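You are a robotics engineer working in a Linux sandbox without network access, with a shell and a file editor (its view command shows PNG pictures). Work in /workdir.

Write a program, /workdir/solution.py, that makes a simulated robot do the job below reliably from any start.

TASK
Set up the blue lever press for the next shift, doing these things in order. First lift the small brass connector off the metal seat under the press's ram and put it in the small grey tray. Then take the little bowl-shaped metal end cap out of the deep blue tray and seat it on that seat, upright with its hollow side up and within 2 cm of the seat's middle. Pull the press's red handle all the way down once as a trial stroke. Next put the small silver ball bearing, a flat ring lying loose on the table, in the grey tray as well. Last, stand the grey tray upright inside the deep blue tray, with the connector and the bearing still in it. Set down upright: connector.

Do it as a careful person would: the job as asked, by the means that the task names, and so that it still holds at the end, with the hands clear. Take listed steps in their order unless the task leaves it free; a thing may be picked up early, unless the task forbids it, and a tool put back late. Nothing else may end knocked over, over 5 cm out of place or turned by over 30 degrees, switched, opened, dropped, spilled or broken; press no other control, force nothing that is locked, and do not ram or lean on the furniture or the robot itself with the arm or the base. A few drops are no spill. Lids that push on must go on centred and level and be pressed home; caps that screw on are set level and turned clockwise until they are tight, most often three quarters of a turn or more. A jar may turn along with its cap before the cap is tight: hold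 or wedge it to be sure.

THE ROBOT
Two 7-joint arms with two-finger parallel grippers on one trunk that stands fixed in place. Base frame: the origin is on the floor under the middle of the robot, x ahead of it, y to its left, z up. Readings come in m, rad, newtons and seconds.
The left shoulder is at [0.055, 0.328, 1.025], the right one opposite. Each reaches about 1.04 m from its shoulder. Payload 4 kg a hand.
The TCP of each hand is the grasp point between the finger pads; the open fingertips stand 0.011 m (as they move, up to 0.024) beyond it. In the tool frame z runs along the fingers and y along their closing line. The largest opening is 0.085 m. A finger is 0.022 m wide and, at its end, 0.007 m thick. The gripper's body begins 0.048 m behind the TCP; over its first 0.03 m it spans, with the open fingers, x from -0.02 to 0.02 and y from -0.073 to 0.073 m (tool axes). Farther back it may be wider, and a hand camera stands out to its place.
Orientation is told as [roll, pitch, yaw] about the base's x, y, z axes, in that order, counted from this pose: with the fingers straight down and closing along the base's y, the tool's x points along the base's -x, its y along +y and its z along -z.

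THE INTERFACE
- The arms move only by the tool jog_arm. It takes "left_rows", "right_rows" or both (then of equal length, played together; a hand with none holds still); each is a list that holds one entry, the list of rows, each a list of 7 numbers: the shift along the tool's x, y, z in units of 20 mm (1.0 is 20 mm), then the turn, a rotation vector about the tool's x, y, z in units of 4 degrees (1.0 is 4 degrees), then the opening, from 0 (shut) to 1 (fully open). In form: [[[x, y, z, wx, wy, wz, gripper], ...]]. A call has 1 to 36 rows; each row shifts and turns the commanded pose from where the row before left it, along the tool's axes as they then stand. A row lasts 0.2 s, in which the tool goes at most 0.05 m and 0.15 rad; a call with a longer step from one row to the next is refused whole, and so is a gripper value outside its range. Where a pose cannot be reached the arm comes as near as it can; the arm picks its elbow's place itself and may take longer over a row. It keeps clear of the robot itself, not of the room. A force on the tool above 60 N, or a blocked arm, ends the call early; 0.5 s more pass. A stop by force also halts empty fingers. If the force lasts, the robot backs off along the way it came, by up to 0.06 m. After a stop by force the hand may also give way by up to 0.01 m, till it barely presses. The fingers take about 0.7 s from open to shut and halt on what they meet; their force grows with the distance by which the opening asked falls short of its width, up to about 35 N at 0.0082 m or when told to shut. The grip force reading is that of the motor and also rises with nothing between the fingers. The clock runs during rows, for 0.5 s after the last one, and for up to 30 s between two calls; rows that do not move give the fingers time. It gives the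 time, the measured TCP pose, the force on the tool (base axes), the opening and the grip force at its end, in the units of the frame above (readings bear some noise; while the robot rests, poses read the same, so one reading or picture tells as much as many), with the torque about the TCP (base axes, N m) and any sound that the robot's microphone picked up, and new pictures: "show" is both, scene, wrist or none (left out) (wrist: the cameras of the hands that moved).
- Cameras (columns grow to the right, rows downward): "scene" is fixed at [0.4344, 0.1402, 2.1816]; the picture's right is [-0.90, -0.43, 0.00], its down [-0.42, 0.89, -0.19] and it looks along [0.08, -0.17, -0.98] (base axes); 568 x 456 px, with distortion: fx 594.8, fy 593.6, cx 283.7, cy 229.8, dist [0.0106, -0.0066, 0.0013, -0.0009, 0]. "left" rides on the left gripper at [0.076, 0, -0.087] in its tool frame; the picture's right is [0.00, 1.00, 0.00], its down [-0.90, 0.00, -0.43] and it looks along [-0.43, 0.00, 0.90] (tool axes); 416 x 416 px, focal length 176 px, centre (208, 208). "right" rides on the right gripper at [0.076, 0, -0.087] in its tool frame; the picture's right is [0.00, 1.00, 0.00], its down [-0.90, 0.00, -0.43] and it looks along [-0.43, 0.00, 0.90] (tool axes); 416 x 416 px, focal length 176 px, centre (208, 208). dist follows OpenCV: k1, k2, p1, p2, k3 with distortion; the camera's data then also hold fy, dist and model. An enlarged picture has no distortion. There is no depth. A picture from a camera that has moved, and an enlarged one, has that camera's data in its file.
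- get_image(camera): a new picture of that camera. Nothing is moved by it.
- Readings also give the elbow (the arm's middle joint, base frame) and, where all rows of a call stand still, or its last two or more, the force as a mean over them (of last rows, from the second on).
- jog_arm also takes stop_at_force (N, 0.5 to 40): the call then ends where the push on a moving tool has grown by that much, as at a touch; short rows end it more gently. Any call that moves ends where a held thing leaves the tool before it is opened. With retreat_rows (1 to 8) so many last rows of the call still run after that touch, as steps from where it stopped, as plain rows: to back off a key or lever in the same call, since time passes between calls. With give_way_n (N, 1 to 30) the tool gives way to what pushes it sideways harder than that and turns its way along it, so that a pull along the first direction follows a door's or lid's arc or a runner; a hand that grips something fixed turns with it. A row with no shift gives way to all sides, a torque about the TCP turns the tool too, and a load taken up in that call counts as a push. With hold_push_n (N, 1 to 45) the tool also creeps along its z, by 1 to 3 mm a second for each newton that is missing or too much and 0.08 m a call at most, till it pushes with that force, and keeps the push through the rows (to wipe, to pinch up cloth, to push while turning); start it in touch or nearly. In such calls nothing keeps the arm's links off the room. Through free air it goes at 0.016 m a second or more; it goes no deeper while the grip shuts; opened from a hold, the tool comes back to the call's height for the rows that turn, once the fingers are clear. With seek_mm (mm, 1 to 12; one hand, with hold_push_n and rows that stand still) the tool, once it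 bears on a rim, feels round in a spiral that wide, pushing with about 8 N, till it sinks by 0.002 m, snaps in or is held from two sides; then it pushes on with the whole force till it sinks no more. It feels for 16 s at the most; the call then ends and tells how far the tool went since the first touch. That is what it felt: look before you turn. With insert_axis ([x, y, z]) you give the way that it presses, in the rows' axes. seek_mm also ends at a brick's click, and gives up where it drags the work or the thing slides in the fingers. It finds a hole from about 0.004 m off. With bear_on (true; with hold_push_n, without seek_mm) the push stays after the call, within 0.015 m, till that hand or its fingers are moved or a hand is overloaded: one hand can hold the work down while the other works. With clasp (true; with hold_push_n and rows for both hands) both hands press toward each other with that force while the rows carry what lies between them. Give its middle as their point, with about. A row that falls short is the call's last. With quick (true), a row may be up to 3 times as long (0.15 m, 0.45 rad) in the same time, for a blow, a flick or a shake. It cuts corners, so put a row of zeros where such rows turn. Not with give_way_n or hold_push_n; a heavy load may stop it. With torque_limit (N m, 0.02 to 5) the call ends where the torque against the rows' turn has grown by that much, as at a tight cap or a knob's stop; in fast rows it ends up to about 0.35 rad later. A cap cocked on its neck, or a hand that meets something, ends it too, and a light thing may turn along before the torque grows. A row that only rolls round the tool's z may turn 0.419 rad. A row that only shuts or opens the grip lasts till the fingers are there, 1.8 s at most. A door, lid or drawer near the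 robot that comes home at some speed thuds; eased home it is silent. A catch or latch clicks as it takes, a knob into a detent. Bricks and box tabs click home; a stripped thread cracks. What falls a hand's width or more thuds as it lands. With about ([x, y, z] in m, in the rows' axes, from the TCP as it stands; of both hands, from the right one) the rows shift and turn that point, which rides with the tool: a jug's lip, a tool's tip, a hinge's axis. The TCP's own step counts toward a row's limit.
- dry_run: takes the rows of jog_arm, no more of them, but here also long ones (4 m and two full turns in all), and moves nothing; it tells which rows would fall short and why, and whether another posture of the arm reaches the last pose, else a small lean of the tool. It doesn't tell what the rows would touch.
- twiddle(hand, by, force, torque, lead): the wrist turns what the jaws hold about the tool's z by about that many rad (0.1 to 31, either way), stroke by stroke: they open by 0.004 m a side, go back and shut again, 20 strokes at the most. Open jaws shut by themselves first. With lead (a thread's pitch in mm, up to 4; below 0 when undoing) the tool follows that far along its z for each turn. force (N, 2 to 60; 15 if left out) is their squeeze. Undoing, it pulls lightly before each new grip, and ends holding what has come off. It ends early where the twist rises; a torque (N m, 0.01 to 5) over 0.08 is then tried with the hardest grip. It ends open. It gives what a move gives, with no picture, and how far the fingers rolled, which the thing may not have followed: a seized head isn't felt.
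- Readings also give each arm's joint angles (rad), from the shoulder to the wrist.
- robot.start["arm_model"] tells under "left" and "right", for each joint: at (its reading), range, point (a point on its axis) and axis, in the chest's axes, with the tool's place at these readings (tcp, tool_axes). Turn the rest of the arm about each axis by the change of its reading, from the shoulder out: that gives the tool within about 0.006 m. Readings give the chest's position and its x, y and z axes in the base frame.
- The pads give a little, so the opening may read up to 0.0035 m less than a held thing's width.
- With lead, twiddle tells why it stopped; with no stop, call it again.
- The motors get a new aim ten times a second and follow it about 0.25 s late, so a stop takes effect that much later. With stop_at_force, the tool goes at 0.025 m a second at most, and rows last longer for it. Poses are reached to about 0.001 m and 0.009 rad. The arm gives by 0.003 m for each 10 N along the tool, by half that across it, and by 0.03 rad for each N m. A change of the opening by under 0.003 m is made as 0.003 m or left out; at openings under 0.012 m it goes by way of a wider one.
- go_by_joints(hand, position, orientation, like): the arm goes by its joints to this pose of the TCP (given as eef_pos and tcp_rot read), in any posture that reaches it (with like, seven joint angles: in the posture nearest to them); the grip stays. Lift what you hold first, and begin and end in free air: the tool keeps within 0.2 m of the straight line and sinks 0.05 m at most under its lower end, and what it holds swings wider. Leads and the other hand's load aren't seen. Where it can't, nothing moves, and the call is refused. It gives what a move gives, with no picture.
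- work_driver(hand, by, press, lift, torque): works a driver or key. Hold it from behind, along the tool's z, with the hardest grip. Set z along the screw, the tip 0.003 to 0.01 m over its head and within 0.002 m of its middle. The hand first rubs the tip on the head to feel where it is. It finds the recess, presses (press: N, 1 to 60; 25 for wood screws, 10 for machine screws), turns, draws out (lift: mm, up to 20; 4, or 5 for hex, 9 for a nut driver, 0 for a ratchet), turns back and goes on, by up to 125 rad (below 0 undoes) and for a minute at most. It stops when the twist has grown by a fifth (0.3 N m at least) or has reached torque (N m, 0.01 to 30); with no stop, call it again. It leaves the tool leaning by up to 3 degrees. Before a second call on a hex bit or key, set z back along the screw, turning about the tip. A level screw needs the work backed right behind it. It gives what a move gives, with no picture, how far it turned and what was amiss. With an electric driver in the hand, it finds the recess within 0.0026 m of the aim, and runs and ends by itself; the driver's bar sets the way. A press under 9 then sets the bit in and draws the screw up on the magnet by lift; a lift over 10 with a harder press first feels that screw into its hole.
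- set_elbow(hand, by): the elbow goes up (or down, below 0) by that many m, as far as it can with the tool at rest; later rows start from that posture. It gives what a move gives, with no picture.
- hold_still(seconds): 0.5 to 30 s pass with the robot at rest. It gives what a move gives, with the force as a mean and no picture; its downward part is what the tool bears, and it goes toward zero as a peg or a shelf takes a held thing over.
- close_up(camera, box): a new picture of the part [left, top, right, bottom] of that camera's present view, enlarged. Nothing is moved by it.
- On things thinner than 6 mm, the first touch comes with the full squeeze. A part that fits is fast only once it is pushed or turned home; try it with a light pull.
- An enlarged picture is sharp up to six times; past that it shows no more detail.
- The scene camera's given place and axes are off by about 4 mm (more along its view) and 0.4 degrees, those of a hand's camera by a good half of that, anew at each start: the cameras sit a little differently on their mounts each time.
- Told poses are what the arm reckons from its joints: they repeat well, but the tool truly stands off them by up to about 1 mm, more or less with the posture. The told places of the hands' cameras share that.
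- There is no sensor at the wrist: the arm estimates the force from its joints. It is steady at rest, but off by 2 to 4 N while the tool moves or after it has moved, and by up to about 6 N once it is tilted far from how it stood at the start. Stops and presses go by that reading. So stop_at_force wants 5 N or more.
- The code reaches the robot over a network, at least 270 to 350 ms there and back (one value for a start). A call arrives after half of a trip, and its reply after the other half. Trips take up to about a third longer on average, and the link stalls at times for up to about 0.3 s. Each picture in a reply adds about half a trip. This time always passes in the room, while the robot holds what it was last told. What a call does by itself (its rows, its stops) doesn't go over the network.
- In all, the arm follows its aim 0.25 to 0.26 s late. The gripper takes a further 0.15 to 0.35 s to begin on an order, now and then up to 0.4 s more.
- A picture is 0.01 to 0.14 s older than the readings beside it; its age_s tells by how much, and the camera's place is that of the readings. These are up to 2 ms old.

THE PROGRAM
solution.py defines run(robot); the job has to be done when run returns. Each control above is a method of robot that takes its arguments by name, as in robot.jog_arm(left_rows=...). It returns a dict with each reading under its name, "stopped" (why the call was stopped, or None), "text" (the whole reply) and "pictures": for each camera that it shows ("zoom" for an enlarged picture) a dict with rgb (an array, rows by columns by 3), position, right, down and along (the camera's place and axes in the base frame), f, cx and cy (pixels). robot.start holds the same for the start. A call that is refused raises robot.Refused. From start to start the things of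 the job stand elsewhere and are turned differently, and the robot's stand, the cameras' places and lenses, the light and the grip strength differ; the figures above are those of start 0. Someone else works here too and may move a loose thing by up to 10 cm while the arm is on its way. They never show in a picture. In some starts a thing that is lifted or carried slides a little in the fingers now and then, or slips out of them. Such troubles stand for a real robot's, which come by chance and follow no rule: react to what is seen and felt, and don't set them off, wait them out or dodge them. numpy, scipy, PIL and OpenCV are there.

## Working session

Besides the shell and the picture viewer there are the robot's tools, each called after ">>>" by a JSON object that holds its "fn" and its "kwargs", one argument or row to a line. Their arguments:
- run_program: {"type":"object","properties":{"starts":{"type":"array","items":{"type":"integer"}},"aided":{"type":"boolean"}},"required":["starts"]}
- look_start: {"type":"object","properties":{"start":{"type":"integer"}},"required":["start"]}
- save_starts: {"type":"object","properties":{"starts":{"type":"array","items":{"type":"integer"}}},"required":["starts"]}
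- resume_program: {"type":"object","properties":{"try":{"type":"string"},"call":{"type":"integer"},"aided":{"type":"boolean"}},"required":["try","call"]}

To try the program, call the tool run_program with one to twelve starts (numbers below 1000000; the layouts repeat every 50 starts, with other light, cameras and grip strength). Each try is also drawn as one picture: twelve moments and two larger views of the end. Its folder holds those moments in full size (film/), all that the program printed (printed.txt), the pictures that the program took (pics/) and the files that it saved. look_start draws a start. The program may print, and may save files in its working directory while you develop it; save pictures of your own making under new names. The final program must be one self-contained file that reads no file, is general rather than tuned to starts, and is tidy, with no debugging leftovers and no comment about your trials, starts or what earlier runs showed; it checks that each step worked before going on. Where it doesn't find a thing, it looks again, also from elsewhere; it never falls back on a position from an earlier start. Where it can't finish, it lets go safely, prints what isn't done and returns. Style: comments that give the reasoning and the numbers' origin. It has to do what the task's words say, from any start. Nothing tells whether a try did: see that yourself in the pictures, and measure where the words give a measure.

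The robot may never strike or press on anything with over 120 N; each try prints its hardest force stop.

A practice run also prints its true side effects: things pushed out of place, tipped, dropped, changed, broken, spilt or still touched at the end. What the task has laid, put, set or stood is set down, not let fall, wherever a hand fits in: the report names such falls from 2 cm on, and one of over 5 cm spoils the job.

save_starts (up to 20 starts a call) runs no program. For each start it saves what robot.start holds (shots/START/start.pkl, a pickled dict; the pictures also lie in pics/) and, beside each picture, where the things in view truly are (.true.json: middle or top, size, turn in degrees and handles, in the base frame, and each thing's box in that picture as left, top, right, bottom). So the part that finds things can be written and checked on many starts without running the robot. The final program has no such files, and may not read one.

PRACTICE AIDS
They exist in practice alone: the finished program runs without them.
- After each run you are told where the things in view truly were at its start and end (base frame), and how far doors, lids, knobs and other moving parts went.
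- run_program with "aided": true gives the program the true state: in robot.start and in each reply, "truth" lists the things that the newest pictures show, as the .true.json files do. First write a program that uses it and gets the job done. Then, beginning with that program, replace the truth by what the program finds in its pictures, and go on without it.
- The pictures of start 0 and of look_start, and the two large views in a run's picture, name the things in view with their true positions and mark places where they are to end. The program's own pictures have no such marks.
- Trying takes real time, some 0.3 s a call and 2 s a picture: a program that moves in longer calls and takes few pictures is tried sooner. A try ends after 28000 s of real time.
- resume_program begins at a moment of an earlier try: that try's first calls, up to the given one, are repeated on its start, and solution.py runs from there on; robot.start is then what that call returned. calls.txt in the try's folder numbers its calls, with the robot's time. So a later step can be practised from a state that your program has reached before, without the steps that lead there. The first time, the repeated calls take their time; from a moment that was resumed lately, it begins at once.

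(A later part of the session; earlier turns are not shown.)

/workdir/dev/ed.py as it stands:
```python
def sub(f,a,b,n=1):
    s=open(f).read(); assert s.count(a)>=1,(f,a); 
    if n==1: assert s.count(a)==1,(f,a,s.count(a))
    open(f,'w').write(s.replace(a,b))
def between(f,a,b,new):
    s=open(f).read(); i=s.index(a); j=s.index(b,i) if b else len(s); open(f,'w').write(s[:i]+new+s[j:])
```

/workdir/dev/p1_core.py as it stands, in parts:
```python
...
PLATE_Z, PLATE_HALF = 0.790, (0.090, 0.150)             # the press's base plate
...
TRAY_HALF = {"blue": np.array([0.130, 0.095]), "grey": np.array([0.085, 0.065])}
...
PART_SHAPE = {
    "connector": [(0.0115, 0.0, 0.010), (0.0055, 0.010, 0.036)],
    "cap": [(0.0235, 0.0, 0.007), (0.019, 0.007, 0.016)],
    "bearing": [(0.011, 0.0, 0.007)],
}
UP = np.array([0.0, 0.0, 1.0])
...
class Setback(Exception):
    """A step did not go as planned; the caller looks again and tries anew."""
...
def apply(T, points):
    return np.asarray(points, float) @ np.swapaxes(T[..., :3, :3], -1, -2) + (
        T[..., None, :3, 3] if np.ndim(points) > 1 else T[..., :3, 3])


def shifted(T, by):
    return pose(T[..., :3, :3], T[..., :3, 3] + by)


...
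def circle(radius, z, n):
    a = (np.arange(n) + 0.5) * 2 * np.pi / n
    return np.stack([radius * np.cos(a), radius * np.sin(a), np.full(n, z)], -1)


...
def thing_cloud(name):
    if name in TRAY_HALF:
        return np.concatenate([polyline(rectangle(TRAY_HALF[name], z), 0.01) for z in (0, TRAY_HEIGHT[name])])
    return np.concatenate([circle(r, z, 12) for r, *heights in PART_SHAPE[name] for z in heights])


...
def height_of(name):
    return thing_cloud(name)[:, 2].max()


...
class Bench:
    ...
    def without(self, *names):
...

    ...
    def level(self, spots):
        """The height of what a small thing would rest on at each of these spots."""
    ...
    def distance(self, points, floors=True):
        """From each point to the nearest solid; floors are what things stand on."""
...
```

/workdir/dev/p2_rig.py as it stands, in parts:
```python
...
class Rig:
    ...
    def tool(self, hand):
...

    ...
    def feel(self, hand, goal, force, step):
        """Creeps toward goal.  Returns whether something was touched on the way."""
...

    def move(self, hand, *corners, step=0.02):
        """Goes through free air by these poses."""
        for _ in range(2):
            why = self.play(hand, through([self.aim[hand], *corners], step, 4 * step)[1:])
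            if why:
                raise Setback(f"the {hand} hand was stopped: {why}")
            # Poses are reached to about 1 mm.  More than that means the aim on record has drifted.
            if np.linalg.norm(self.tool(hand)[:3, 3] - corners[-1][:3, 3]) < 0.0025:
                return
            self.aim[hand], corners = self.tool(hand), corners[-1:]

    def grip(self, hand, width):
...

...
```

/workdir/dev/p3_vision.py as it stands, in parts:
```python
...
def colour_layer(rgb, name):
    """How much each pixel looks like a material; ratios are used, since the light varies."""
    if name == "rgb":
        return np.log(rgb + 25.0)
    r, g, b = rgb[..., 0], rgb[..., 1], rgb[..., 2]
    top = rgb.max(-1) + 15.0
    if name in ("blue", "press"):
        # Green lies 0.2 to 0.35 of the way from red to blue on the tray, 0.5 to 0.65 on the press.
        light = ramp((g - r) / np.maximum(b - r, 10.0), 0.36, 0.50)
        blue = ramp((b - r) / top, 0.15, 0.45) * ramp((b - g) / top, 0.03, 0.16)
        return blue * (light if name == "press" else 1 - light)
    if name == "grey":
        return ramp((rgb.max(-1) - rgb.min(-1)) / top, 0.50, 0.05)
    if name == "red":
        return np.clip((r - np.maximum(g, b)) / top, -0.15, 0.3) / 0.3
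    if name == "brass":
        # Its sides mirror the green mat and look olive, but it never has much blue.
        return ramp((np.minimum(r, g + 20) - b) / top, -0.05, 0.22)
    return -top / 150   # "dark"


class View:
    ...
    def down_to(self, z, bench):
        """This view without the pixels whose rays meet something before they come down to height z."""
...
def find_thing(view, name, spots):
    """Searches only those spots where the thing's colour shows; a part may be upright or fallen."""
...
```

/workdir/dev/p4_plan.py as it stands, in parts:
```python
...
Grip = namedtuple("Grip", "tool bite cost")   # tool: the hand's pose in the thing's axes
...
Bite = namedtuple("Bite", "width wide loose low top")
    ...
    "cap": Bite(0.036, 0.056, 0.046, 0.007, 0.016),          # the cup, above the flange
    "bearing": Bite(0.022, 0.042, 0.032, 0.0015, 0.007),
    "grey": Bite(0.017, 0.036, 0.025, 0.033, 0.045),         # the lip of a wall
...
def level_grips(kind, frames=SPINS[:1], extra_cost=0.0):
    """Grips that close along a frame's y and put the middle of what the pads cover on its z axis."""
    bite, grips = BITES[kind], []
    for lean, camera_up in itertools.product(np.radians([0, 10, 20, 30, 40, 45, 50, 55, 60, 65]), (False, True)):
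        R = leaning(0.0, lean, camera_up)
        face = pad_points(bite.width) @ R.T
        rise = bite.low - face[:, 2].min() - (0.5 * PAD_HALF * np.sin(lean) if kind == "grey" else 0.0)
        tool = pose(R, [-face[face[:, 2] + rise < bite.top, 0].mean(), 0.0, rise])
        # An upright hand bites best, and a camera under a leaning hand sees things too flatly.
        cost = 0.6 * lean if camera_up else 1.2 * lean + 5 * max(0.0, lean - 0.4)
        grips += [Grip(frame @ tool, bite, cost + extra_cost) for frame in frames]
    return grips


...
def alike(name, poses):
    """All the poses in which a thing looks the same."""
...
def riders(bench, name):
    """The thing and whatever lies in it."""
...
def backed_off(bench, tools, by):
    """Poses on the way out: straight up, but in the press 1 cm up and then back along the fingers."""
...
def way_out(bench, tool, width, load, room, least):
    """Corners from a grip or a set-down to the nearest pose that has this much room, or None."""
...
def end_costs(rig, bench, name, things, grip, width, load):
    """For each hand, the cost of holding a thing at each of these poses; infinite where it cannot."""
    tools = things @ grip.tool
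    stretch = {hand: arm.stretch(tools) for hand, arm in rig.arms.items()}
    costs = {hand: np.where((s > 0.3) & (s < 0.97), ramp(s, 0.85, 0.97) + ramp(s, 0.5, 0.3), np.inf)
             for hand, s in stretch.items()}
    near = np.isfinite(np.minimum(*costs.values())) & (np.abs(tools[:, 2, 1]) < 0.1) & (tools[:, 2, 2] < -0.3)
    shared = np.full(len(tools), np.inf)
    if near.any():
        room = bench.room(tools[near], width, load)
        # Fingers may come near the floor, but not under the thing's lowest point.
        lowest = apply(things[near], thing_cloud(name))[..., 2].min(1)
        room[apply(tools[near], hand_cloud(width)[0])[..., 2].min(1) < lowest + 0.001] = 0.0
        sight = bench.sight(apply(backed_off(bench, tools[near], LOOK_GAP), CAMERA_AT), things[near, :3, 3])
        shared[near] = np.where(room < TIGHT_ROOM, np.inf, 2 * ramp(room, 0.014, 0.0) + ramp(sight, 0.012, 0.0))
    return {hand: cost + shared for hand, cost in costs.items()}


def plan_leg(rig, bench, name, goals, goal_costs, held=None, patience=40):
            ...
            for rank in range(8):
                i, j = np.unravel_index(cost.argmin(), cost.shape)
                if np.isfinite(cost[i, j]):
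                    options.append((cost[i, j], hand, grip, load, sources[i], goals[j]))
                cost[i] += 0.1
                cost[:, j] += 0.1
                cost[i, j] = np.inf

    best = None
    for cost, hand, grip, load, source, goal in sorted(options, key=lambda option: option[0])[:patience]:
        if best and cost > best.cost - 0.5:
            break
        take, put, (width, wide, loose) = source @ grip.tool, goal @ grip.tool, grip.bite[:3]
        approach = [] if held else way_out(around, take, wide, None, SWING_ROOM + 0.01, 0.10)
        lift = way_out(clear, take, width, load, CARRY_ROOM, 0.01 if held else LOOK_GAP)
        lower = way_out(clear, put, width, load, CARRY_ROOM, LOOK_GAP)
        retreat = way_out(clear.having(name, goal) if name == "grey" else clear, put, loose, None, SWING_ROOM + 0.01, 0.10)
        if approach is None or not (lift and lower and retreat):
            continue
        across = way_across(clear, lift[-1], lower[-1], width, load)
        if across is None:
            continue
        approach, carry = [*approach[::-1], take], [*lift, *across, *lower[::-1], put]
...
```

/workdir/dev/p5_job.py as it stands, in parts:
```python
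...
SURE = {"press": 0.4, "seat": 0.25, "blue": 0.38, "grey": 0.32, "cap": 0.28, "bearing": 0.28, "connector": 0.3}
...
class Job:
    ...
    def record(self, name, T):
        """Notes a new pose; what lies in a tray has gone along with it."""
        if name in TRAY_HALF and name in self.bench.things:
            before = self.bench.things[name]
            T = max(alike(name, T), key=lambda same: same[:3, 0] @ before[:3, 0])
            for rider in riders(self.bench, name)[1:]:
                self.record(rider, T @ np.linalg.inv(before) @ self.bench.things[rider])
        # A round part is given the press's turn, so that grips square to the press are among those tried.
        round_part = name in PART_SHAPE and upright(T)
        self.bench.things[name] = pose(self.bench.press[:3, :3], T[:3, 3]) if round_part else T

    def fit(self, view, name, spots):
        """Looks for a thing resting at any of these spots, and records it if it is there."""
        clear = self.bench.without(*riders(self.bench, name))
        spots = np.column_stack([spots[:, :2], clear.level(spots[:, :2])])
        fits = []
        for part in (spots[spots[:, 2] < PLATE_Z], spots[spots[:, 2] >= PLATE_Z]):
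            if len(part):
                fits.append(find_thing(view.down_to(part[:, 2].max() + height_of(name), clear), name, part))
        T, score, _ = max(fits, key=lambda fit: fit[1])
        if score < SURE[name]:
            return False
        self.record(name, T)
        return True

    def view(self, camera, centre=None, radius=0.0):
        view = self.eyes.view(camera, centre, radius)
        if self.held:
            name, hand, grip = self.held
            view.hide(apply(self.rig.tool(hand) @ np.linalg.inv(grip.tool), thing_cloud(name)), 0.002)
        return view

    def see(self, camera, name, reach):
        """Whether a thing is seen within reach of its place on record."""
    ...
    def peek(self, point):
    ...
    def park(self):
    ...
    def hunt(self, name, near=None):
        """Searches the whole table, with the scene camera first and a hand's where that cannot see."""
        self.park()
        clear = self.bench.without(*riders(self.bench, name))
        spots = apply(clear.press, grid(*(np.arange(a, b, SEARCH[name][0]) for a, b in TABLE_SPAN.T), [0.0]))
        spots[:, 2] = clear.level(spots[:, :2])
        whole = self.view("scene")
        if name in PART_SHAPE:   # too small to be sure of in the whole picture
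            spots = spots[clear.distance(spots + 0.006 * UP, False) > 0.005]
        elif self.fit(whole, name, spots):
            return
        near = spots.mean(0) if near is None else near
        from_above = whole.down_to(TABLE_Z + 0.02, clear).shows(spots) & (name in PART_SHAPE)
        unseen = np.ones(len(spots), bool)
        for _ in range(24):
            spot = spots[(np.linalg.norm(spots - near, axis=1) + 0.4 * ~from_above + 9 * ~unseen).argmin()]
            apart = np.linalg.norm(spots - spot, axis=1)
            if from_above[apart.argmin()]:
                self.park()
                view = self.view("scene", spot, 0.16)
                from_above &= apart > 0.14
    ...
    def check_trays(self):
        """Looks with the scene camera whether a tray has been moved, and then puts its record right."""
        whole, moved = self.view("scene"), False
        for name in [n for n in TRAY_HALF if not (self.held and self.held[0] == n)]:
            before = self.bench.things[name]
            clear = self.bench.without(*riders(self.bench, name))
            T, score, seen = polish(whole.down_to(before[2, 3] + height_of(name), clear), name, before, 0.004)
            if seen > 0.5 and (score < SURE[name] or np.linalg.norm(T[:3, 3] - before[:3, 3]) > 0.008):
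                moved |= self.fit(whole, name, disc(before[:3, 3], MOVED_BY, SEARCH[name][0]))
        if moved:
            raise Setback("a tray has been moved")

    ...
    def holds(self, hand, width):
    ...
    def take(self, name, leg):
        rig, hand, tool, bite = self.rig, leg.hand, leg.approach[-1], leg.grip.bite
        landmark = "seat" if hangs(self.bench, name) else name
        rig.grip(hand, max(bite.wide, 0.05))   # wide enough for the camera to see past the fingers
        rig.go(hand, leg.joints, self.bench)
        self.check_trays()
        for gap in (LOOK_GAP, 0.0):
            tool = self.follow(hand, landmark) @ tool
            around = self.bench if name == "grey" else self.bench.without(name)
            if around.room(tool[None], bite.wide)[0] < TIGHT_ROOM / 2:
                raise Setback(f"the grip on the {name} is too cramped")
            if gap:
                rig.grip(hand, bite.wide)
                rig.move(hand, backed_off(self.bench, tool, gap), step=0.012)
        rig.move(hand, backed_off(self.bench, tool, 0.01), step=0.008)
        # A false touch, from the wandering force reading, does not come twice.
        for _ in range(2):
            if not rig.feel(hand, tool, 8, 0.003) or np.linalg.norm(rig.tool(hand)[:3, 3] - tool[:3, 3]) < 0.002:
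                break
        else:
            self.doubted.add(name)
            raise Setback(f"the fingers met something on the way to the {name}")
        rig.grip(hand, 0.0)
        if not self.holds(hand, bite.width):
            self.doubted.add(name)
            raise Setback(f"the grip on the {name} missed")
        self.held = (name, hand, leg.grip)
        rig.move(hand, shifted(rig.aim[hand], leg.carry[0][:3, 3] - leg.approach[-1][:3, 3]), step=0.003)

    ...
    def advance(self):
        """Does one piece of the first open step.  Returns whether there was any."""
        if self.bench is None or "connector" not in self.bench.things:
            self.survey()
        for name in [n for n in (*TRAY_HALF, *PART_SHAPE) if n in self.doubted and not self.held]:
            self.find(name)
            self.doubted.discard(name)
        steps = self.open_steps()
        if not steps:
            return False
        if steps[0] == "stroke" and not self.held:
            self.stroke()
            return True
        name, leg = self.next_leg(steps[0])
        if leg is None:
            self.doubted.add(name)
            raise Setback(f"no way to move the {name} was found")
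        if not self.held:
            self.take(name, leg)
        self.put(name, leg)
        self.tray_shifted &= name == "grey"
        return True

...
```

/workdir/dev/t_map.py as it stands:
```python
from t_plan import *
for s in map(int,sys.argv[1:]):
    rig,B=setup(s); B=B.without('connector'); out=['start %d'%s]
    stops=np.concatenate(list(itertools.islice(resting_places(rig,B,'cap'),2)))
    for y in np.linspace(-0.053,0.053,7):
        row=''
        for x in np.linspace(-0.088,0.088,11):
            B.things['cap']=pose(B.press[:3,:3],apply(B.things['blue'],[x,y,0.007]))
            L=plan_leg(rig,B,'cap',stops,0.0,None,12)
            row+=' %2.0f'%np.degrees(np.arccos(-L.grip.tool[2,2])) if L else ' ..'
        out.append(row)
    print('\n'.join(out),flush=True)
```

View /workdir/m.png

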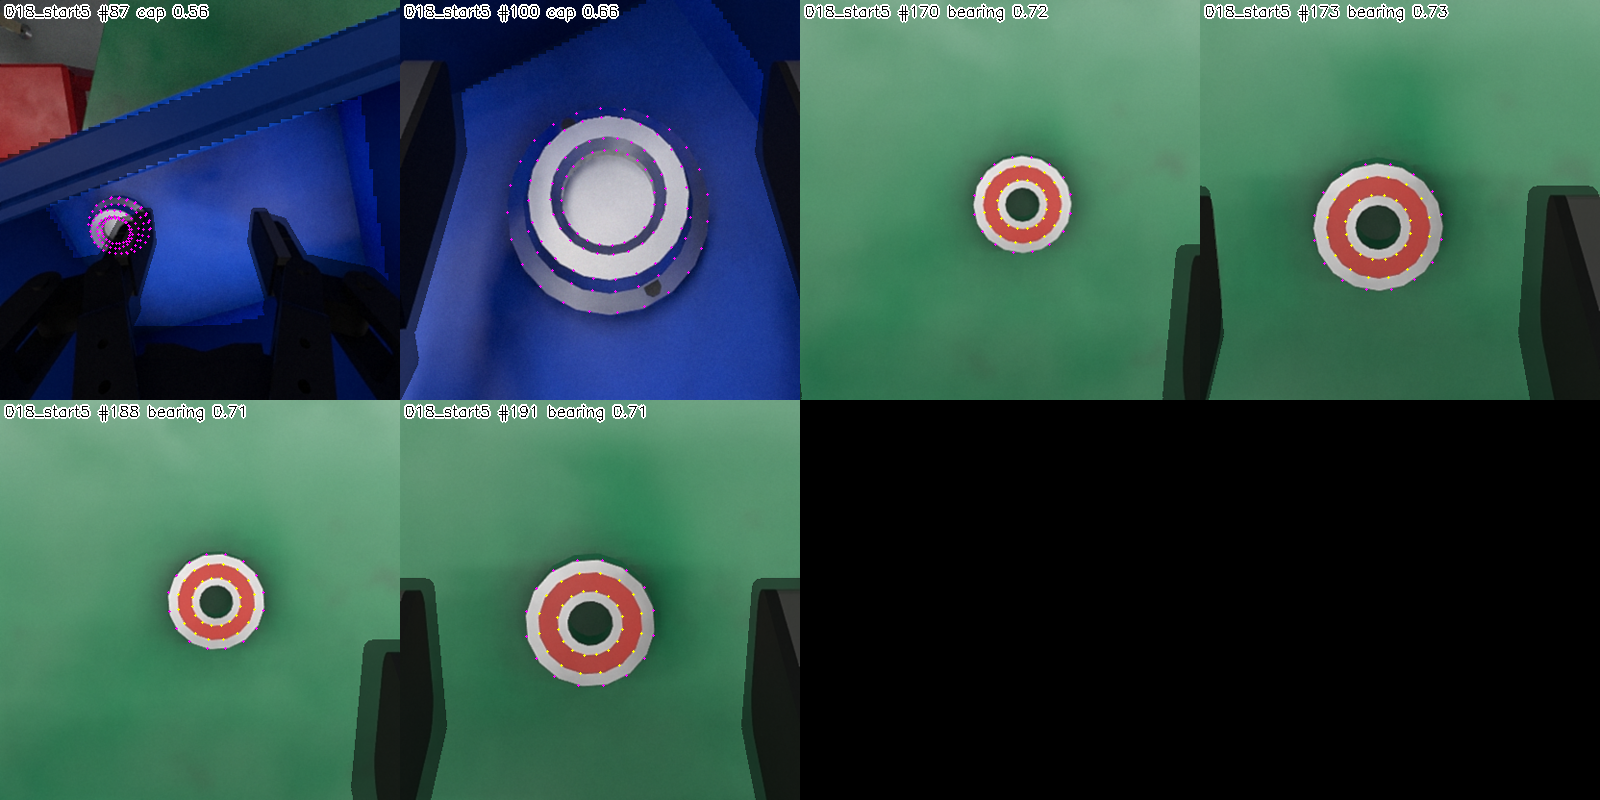

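```bash
cd /workdir/dev; python - <<'EOF'
from ed import *
f='p5_job.py'
sub(f,'''            before = self.bench.things[name]
            T = max(alike(name, T), key=lambda same: same[:3, 0] @ before[:3, 0])
            for rider in riders(self.bench, name)[1:]:
                self.record(rider, T @ np.linalg.inv(before) @ self.bench.things[rider])
''','''            change = T @ np.linalg.inv(self.bench.things[name])
            for rider in riders(self.bench, name)[1:]:
                self.record(rider, change @ self.bench.things[rider])
''')
between(f,'    def fit(self','    def view(self','''    def around(self, name):
        """The bench without this thing, and without the parts whose places are in doubt."""
        return self.bench.without(*riders(self.bench, name), *self.doubted.intersection(PART_SHAPE))

    def fit(self, view, name, spots, share=1.0):
        """Looks for a thing resting at any of these spots, and records it if it scores this share of SURE."""
        clear = self.around(name)
        spots = np.column_stack([spots[:, :2], clear.level(spots[:, :2])])
        fits = []
        for part in (spots[spots[:, 2] < PLATE_Z], spots[spots[:, 2] >= PLATE_Z]):
            if len(part):
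                fits.append(find_thing(view.down_to(part[:, 2].max() + height_of(name), clear), name, part))
        T, score, _ = max(fits, key=lambda fit: fit[1])
        if score < share * SURE[name]:
            return False
        if name in TRAY_HALF and name in self.bench.things:   # its two ends look alike
            T = max(alike(name, T), key=lambda same: same[:3, 0] @ self.bench.things[name][:3, 0])
        self.record(name, T)
        return True

''')
sub(f,'''        self.park()
        clear = self.bench.without(*riders(self.bench, name))
''','''        self.park()
        clear = self.around(name)
''')
sub(f,'''                self.park()
                view = self.view("scene", spot, 0.16)
                from_above &= apart > 0.14
            else:
                view = self.view(self.peek(spot))
                unseen &= apart > 0.04
            if self.fit(view, name, spots[apart < 0.2]):
                return
''','''                self.park()
                camera, view = "scene", self.view("scene", spot, 0.16)
                from_above &= apart > 0.14
            else:
                camera = self.peek(spot)
                view = self.view(camera)
                unseen &= apart > 0.04
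            # A likely match in the wide picture has to be borne out by an enlarged one.
            if self.fit(view, name, spots[apart < 0.2], 0.8 if name in PART_SHAPE else 1.0) and self.see(camera, name, 0.02):
                return
''')
sub(f,'np.linalg.norm(T[:3, 3] - before[:3, 3]) > 0.008)','np.linalg.norm(T[:3, 3] - before[:3, 3]) > 0.014)')
between(f,'''        rig.move(hand, backed_off(self.bench, tool, 0.01), step=0.008)
        # A false touch''','''        rig.grip(hand, 0.0)
        if not self.holds(hand, bite.width):''','''        if rig.blocked(hand, backed_off(self.bench, tool, 0.01), 8, 0.005) or rig.blocked(hand, tool, 8, 0.003):
            self.doubted.add(name)
            raise Setback(f"the fingers met something on the way to the {name}")
''')
sub('p2_rig.py','''    def move(self, hand, *corners''','''    def blocked(self, hand, goal, force, step):
        """Whether the way to goal is barred.  A false touch, from the wandering reading, does not come twice."""
        return all(self.feel(hand, goal, force, step) and np.linalg.norm(self.tool(hand)[:3, 3] - goal[:3, 3]) > 0.002
                   for _ in range(2))

    def move(self, hand, *corners''')
sub(f,'''        if leg is None:
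            self.doubted.add(name)
''','''        if leg is None:
            self.doubted.add(name)
            self.fell.discard(name)   # if it fell into its place and cannot be taken again, it stays there
''')
f='p4_plan.py'
sub(f,'''"bearing": Bite(0.022, 0.042, 0.032, 0.0015, 0.007),''','''"bearing": Bite(0.022, 0.042, 0.032, 0.001, 0.005),      # low down, or a pad may ride up over it''')
sub(f,'''        grips += [Grip(frame @ tool, bite, cost + extra_cost) for frame in frames]
''','''        cost += extra_cost + 4 * lean * (kind == "bearing")   # so flat a thing gets only a leaning pad's corner
        grips += [Grip(frame @ tool, bite, cost) for frame in frames]
''')
sub(f,'< lowest + 0.001] = 0.0','< lowest + 0.0005] = 0.0')
sub(f,'''    best = None
    for cost, hand, grip, load, source, goal in''','''    # A thing that touches a wall is eased off it as it is lifted.
    asides = np.concatenate([np.zeros((1, 3)), circle(0.006, 0.0, 16)])
    gaps = clear.distance(apply(sources[0], thing_cloud(name)) + asides[:, None] + 0.01 * UP, False).min(1)
    aside = asides[np.minimum(gaps, 0.005).argmax()]
    best = None
    for cost, hand, grip, load, source, goal in''')
sub(f,'lift = way_out(clear, take, width','lift = way_out(clear, shifted(take, aside), width')
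sub('p3_vision.py','np.minimum(r, g + 20) - b) / top','np.minimum(r, g + 5) - b) / top')
EOF
cat refit.py | head -40; (python t_map.py 4 & python t_map.py 0; wait)
```

```text
from logs import *
import load
def refit(e,reach=0.015,name=None):
    name=name or e['name']; v=vw(e); t=e['truth'][name]; c=np.array([*t['centre'][:2],t['foot_top_z'][0]])
    t0=time.time(); T,sc,seen=load.find_thing(v,name,disc(c+[0.003,-0.002,0],reach,SEARCH[name][0]))
    if T is None: print(e['run'],e['n'],name,'none'); return dict(e,T=None)
    print(e['run'],e['n'],name,e['cam'],'s%.2f (was %.2f) v%.2f'%(sc,e['score'],seen),'err',np.round((T[:2,3]-c[:2])*1e3,1),'%.1fs'%(time.time()-t0))
    return dict(e,T=T,score=sc)
if __name__=='__main__':
    L=rd(sys.argv[1]); ns=set(map(int,sys.argv[2:])); out=[]
    for e in L:
        if e['n'] in ns and e['T'] is not None: ns.discard(e['n']); out.append(tile(refit(e),380))
    show(out,5)
start 0
 .. .. .. 10 10 10 10 10 .. .. ..
 .. 40 30 20 10 10 10 20 20 30 ..
 55 20 20 10 10 10 10 10 20 20 40
 10  0  0  0  0  0  0  0  0  0 10
 55 20 20 10 10 10 10 10 20 20 50
 .. 40 30 10 10 10 10 20 20 40 ..
 .. .. .. 10 10 10 10 10 .. .. ..
start 4
 .. .. .. 10 10 10 10 10 .. .. ..
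 .. 45 30 10 10 10 10 20 30 40 ..
 40 20 20 10 10 10 10 10 20 20 ..
 10  0  0  0  0  0  0  0  0  0 10
 55 20 20 10 10 10 10 10 20 20 55
 .. 40 30 20 10 10 10 10 30 45 ..
 .. .. .. 10 10 10 10 10 .. .. ..
```

```bash
cd /workdir; ls dev dev/bak2; cat dev/mk.sh; wc -l dev/p*.py; ls runs | tail -20
```

```text
dev:
bak1
bak2
base0.py
ed.py
fitprof.py
grid.py
k1.txt
k2.txt
kin0.py
load.py
logs.py
mk.sh
mont.py
p1_core.py
p2_rig.py
p3_vision.py
p4_plan.py
p5_job.py
refit.py
t_cal.py
t_col.py
t_f3.py
t_f4.py
t_fall.py
t_fall2.py
t_k15.py
t_keep.py
t_kin.py
t_map.py
t_plan.py
t_prof.py
t_scene.py
t_v.py
truth.py
x1.py
x2.py
x3.py
x4.py
x5.py
x5.txt
x6.py
x_debug.py
x_util.py

dev/bak2:
p1_core.py
p2_rig.py
p3_vision.py
p4_plan.py
p5_job.py
solution_018.py
x_debug.py
#!/bin/bash
cd /workdir/dev
if [ "$1" = final ]; then cat p[0-9]_*.py > ../solution.py; else cat p[0-9]_*.py x_debug.py > ../solution.py; fi
python -c "import ast;ast.parse(open('/workdir/solution.py').read())" && wc -l ../solution.py
  426 dev/p1_core.py
  185 dev/p2_rig.py
  375 dev/p3_vision.py
  421 dev/p4_plan.py
  445 dev/p5_job.py
 1852 total
005_start0
006_start0
007_start0
008_start0
009_start0
009_start15
009_start2
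010_start2
011_start2
012_start2
013_start0
014_start0
015_start2
016_start0
017_start0
017_start1
017_start3
018_start2
018_start4
018_start5
```

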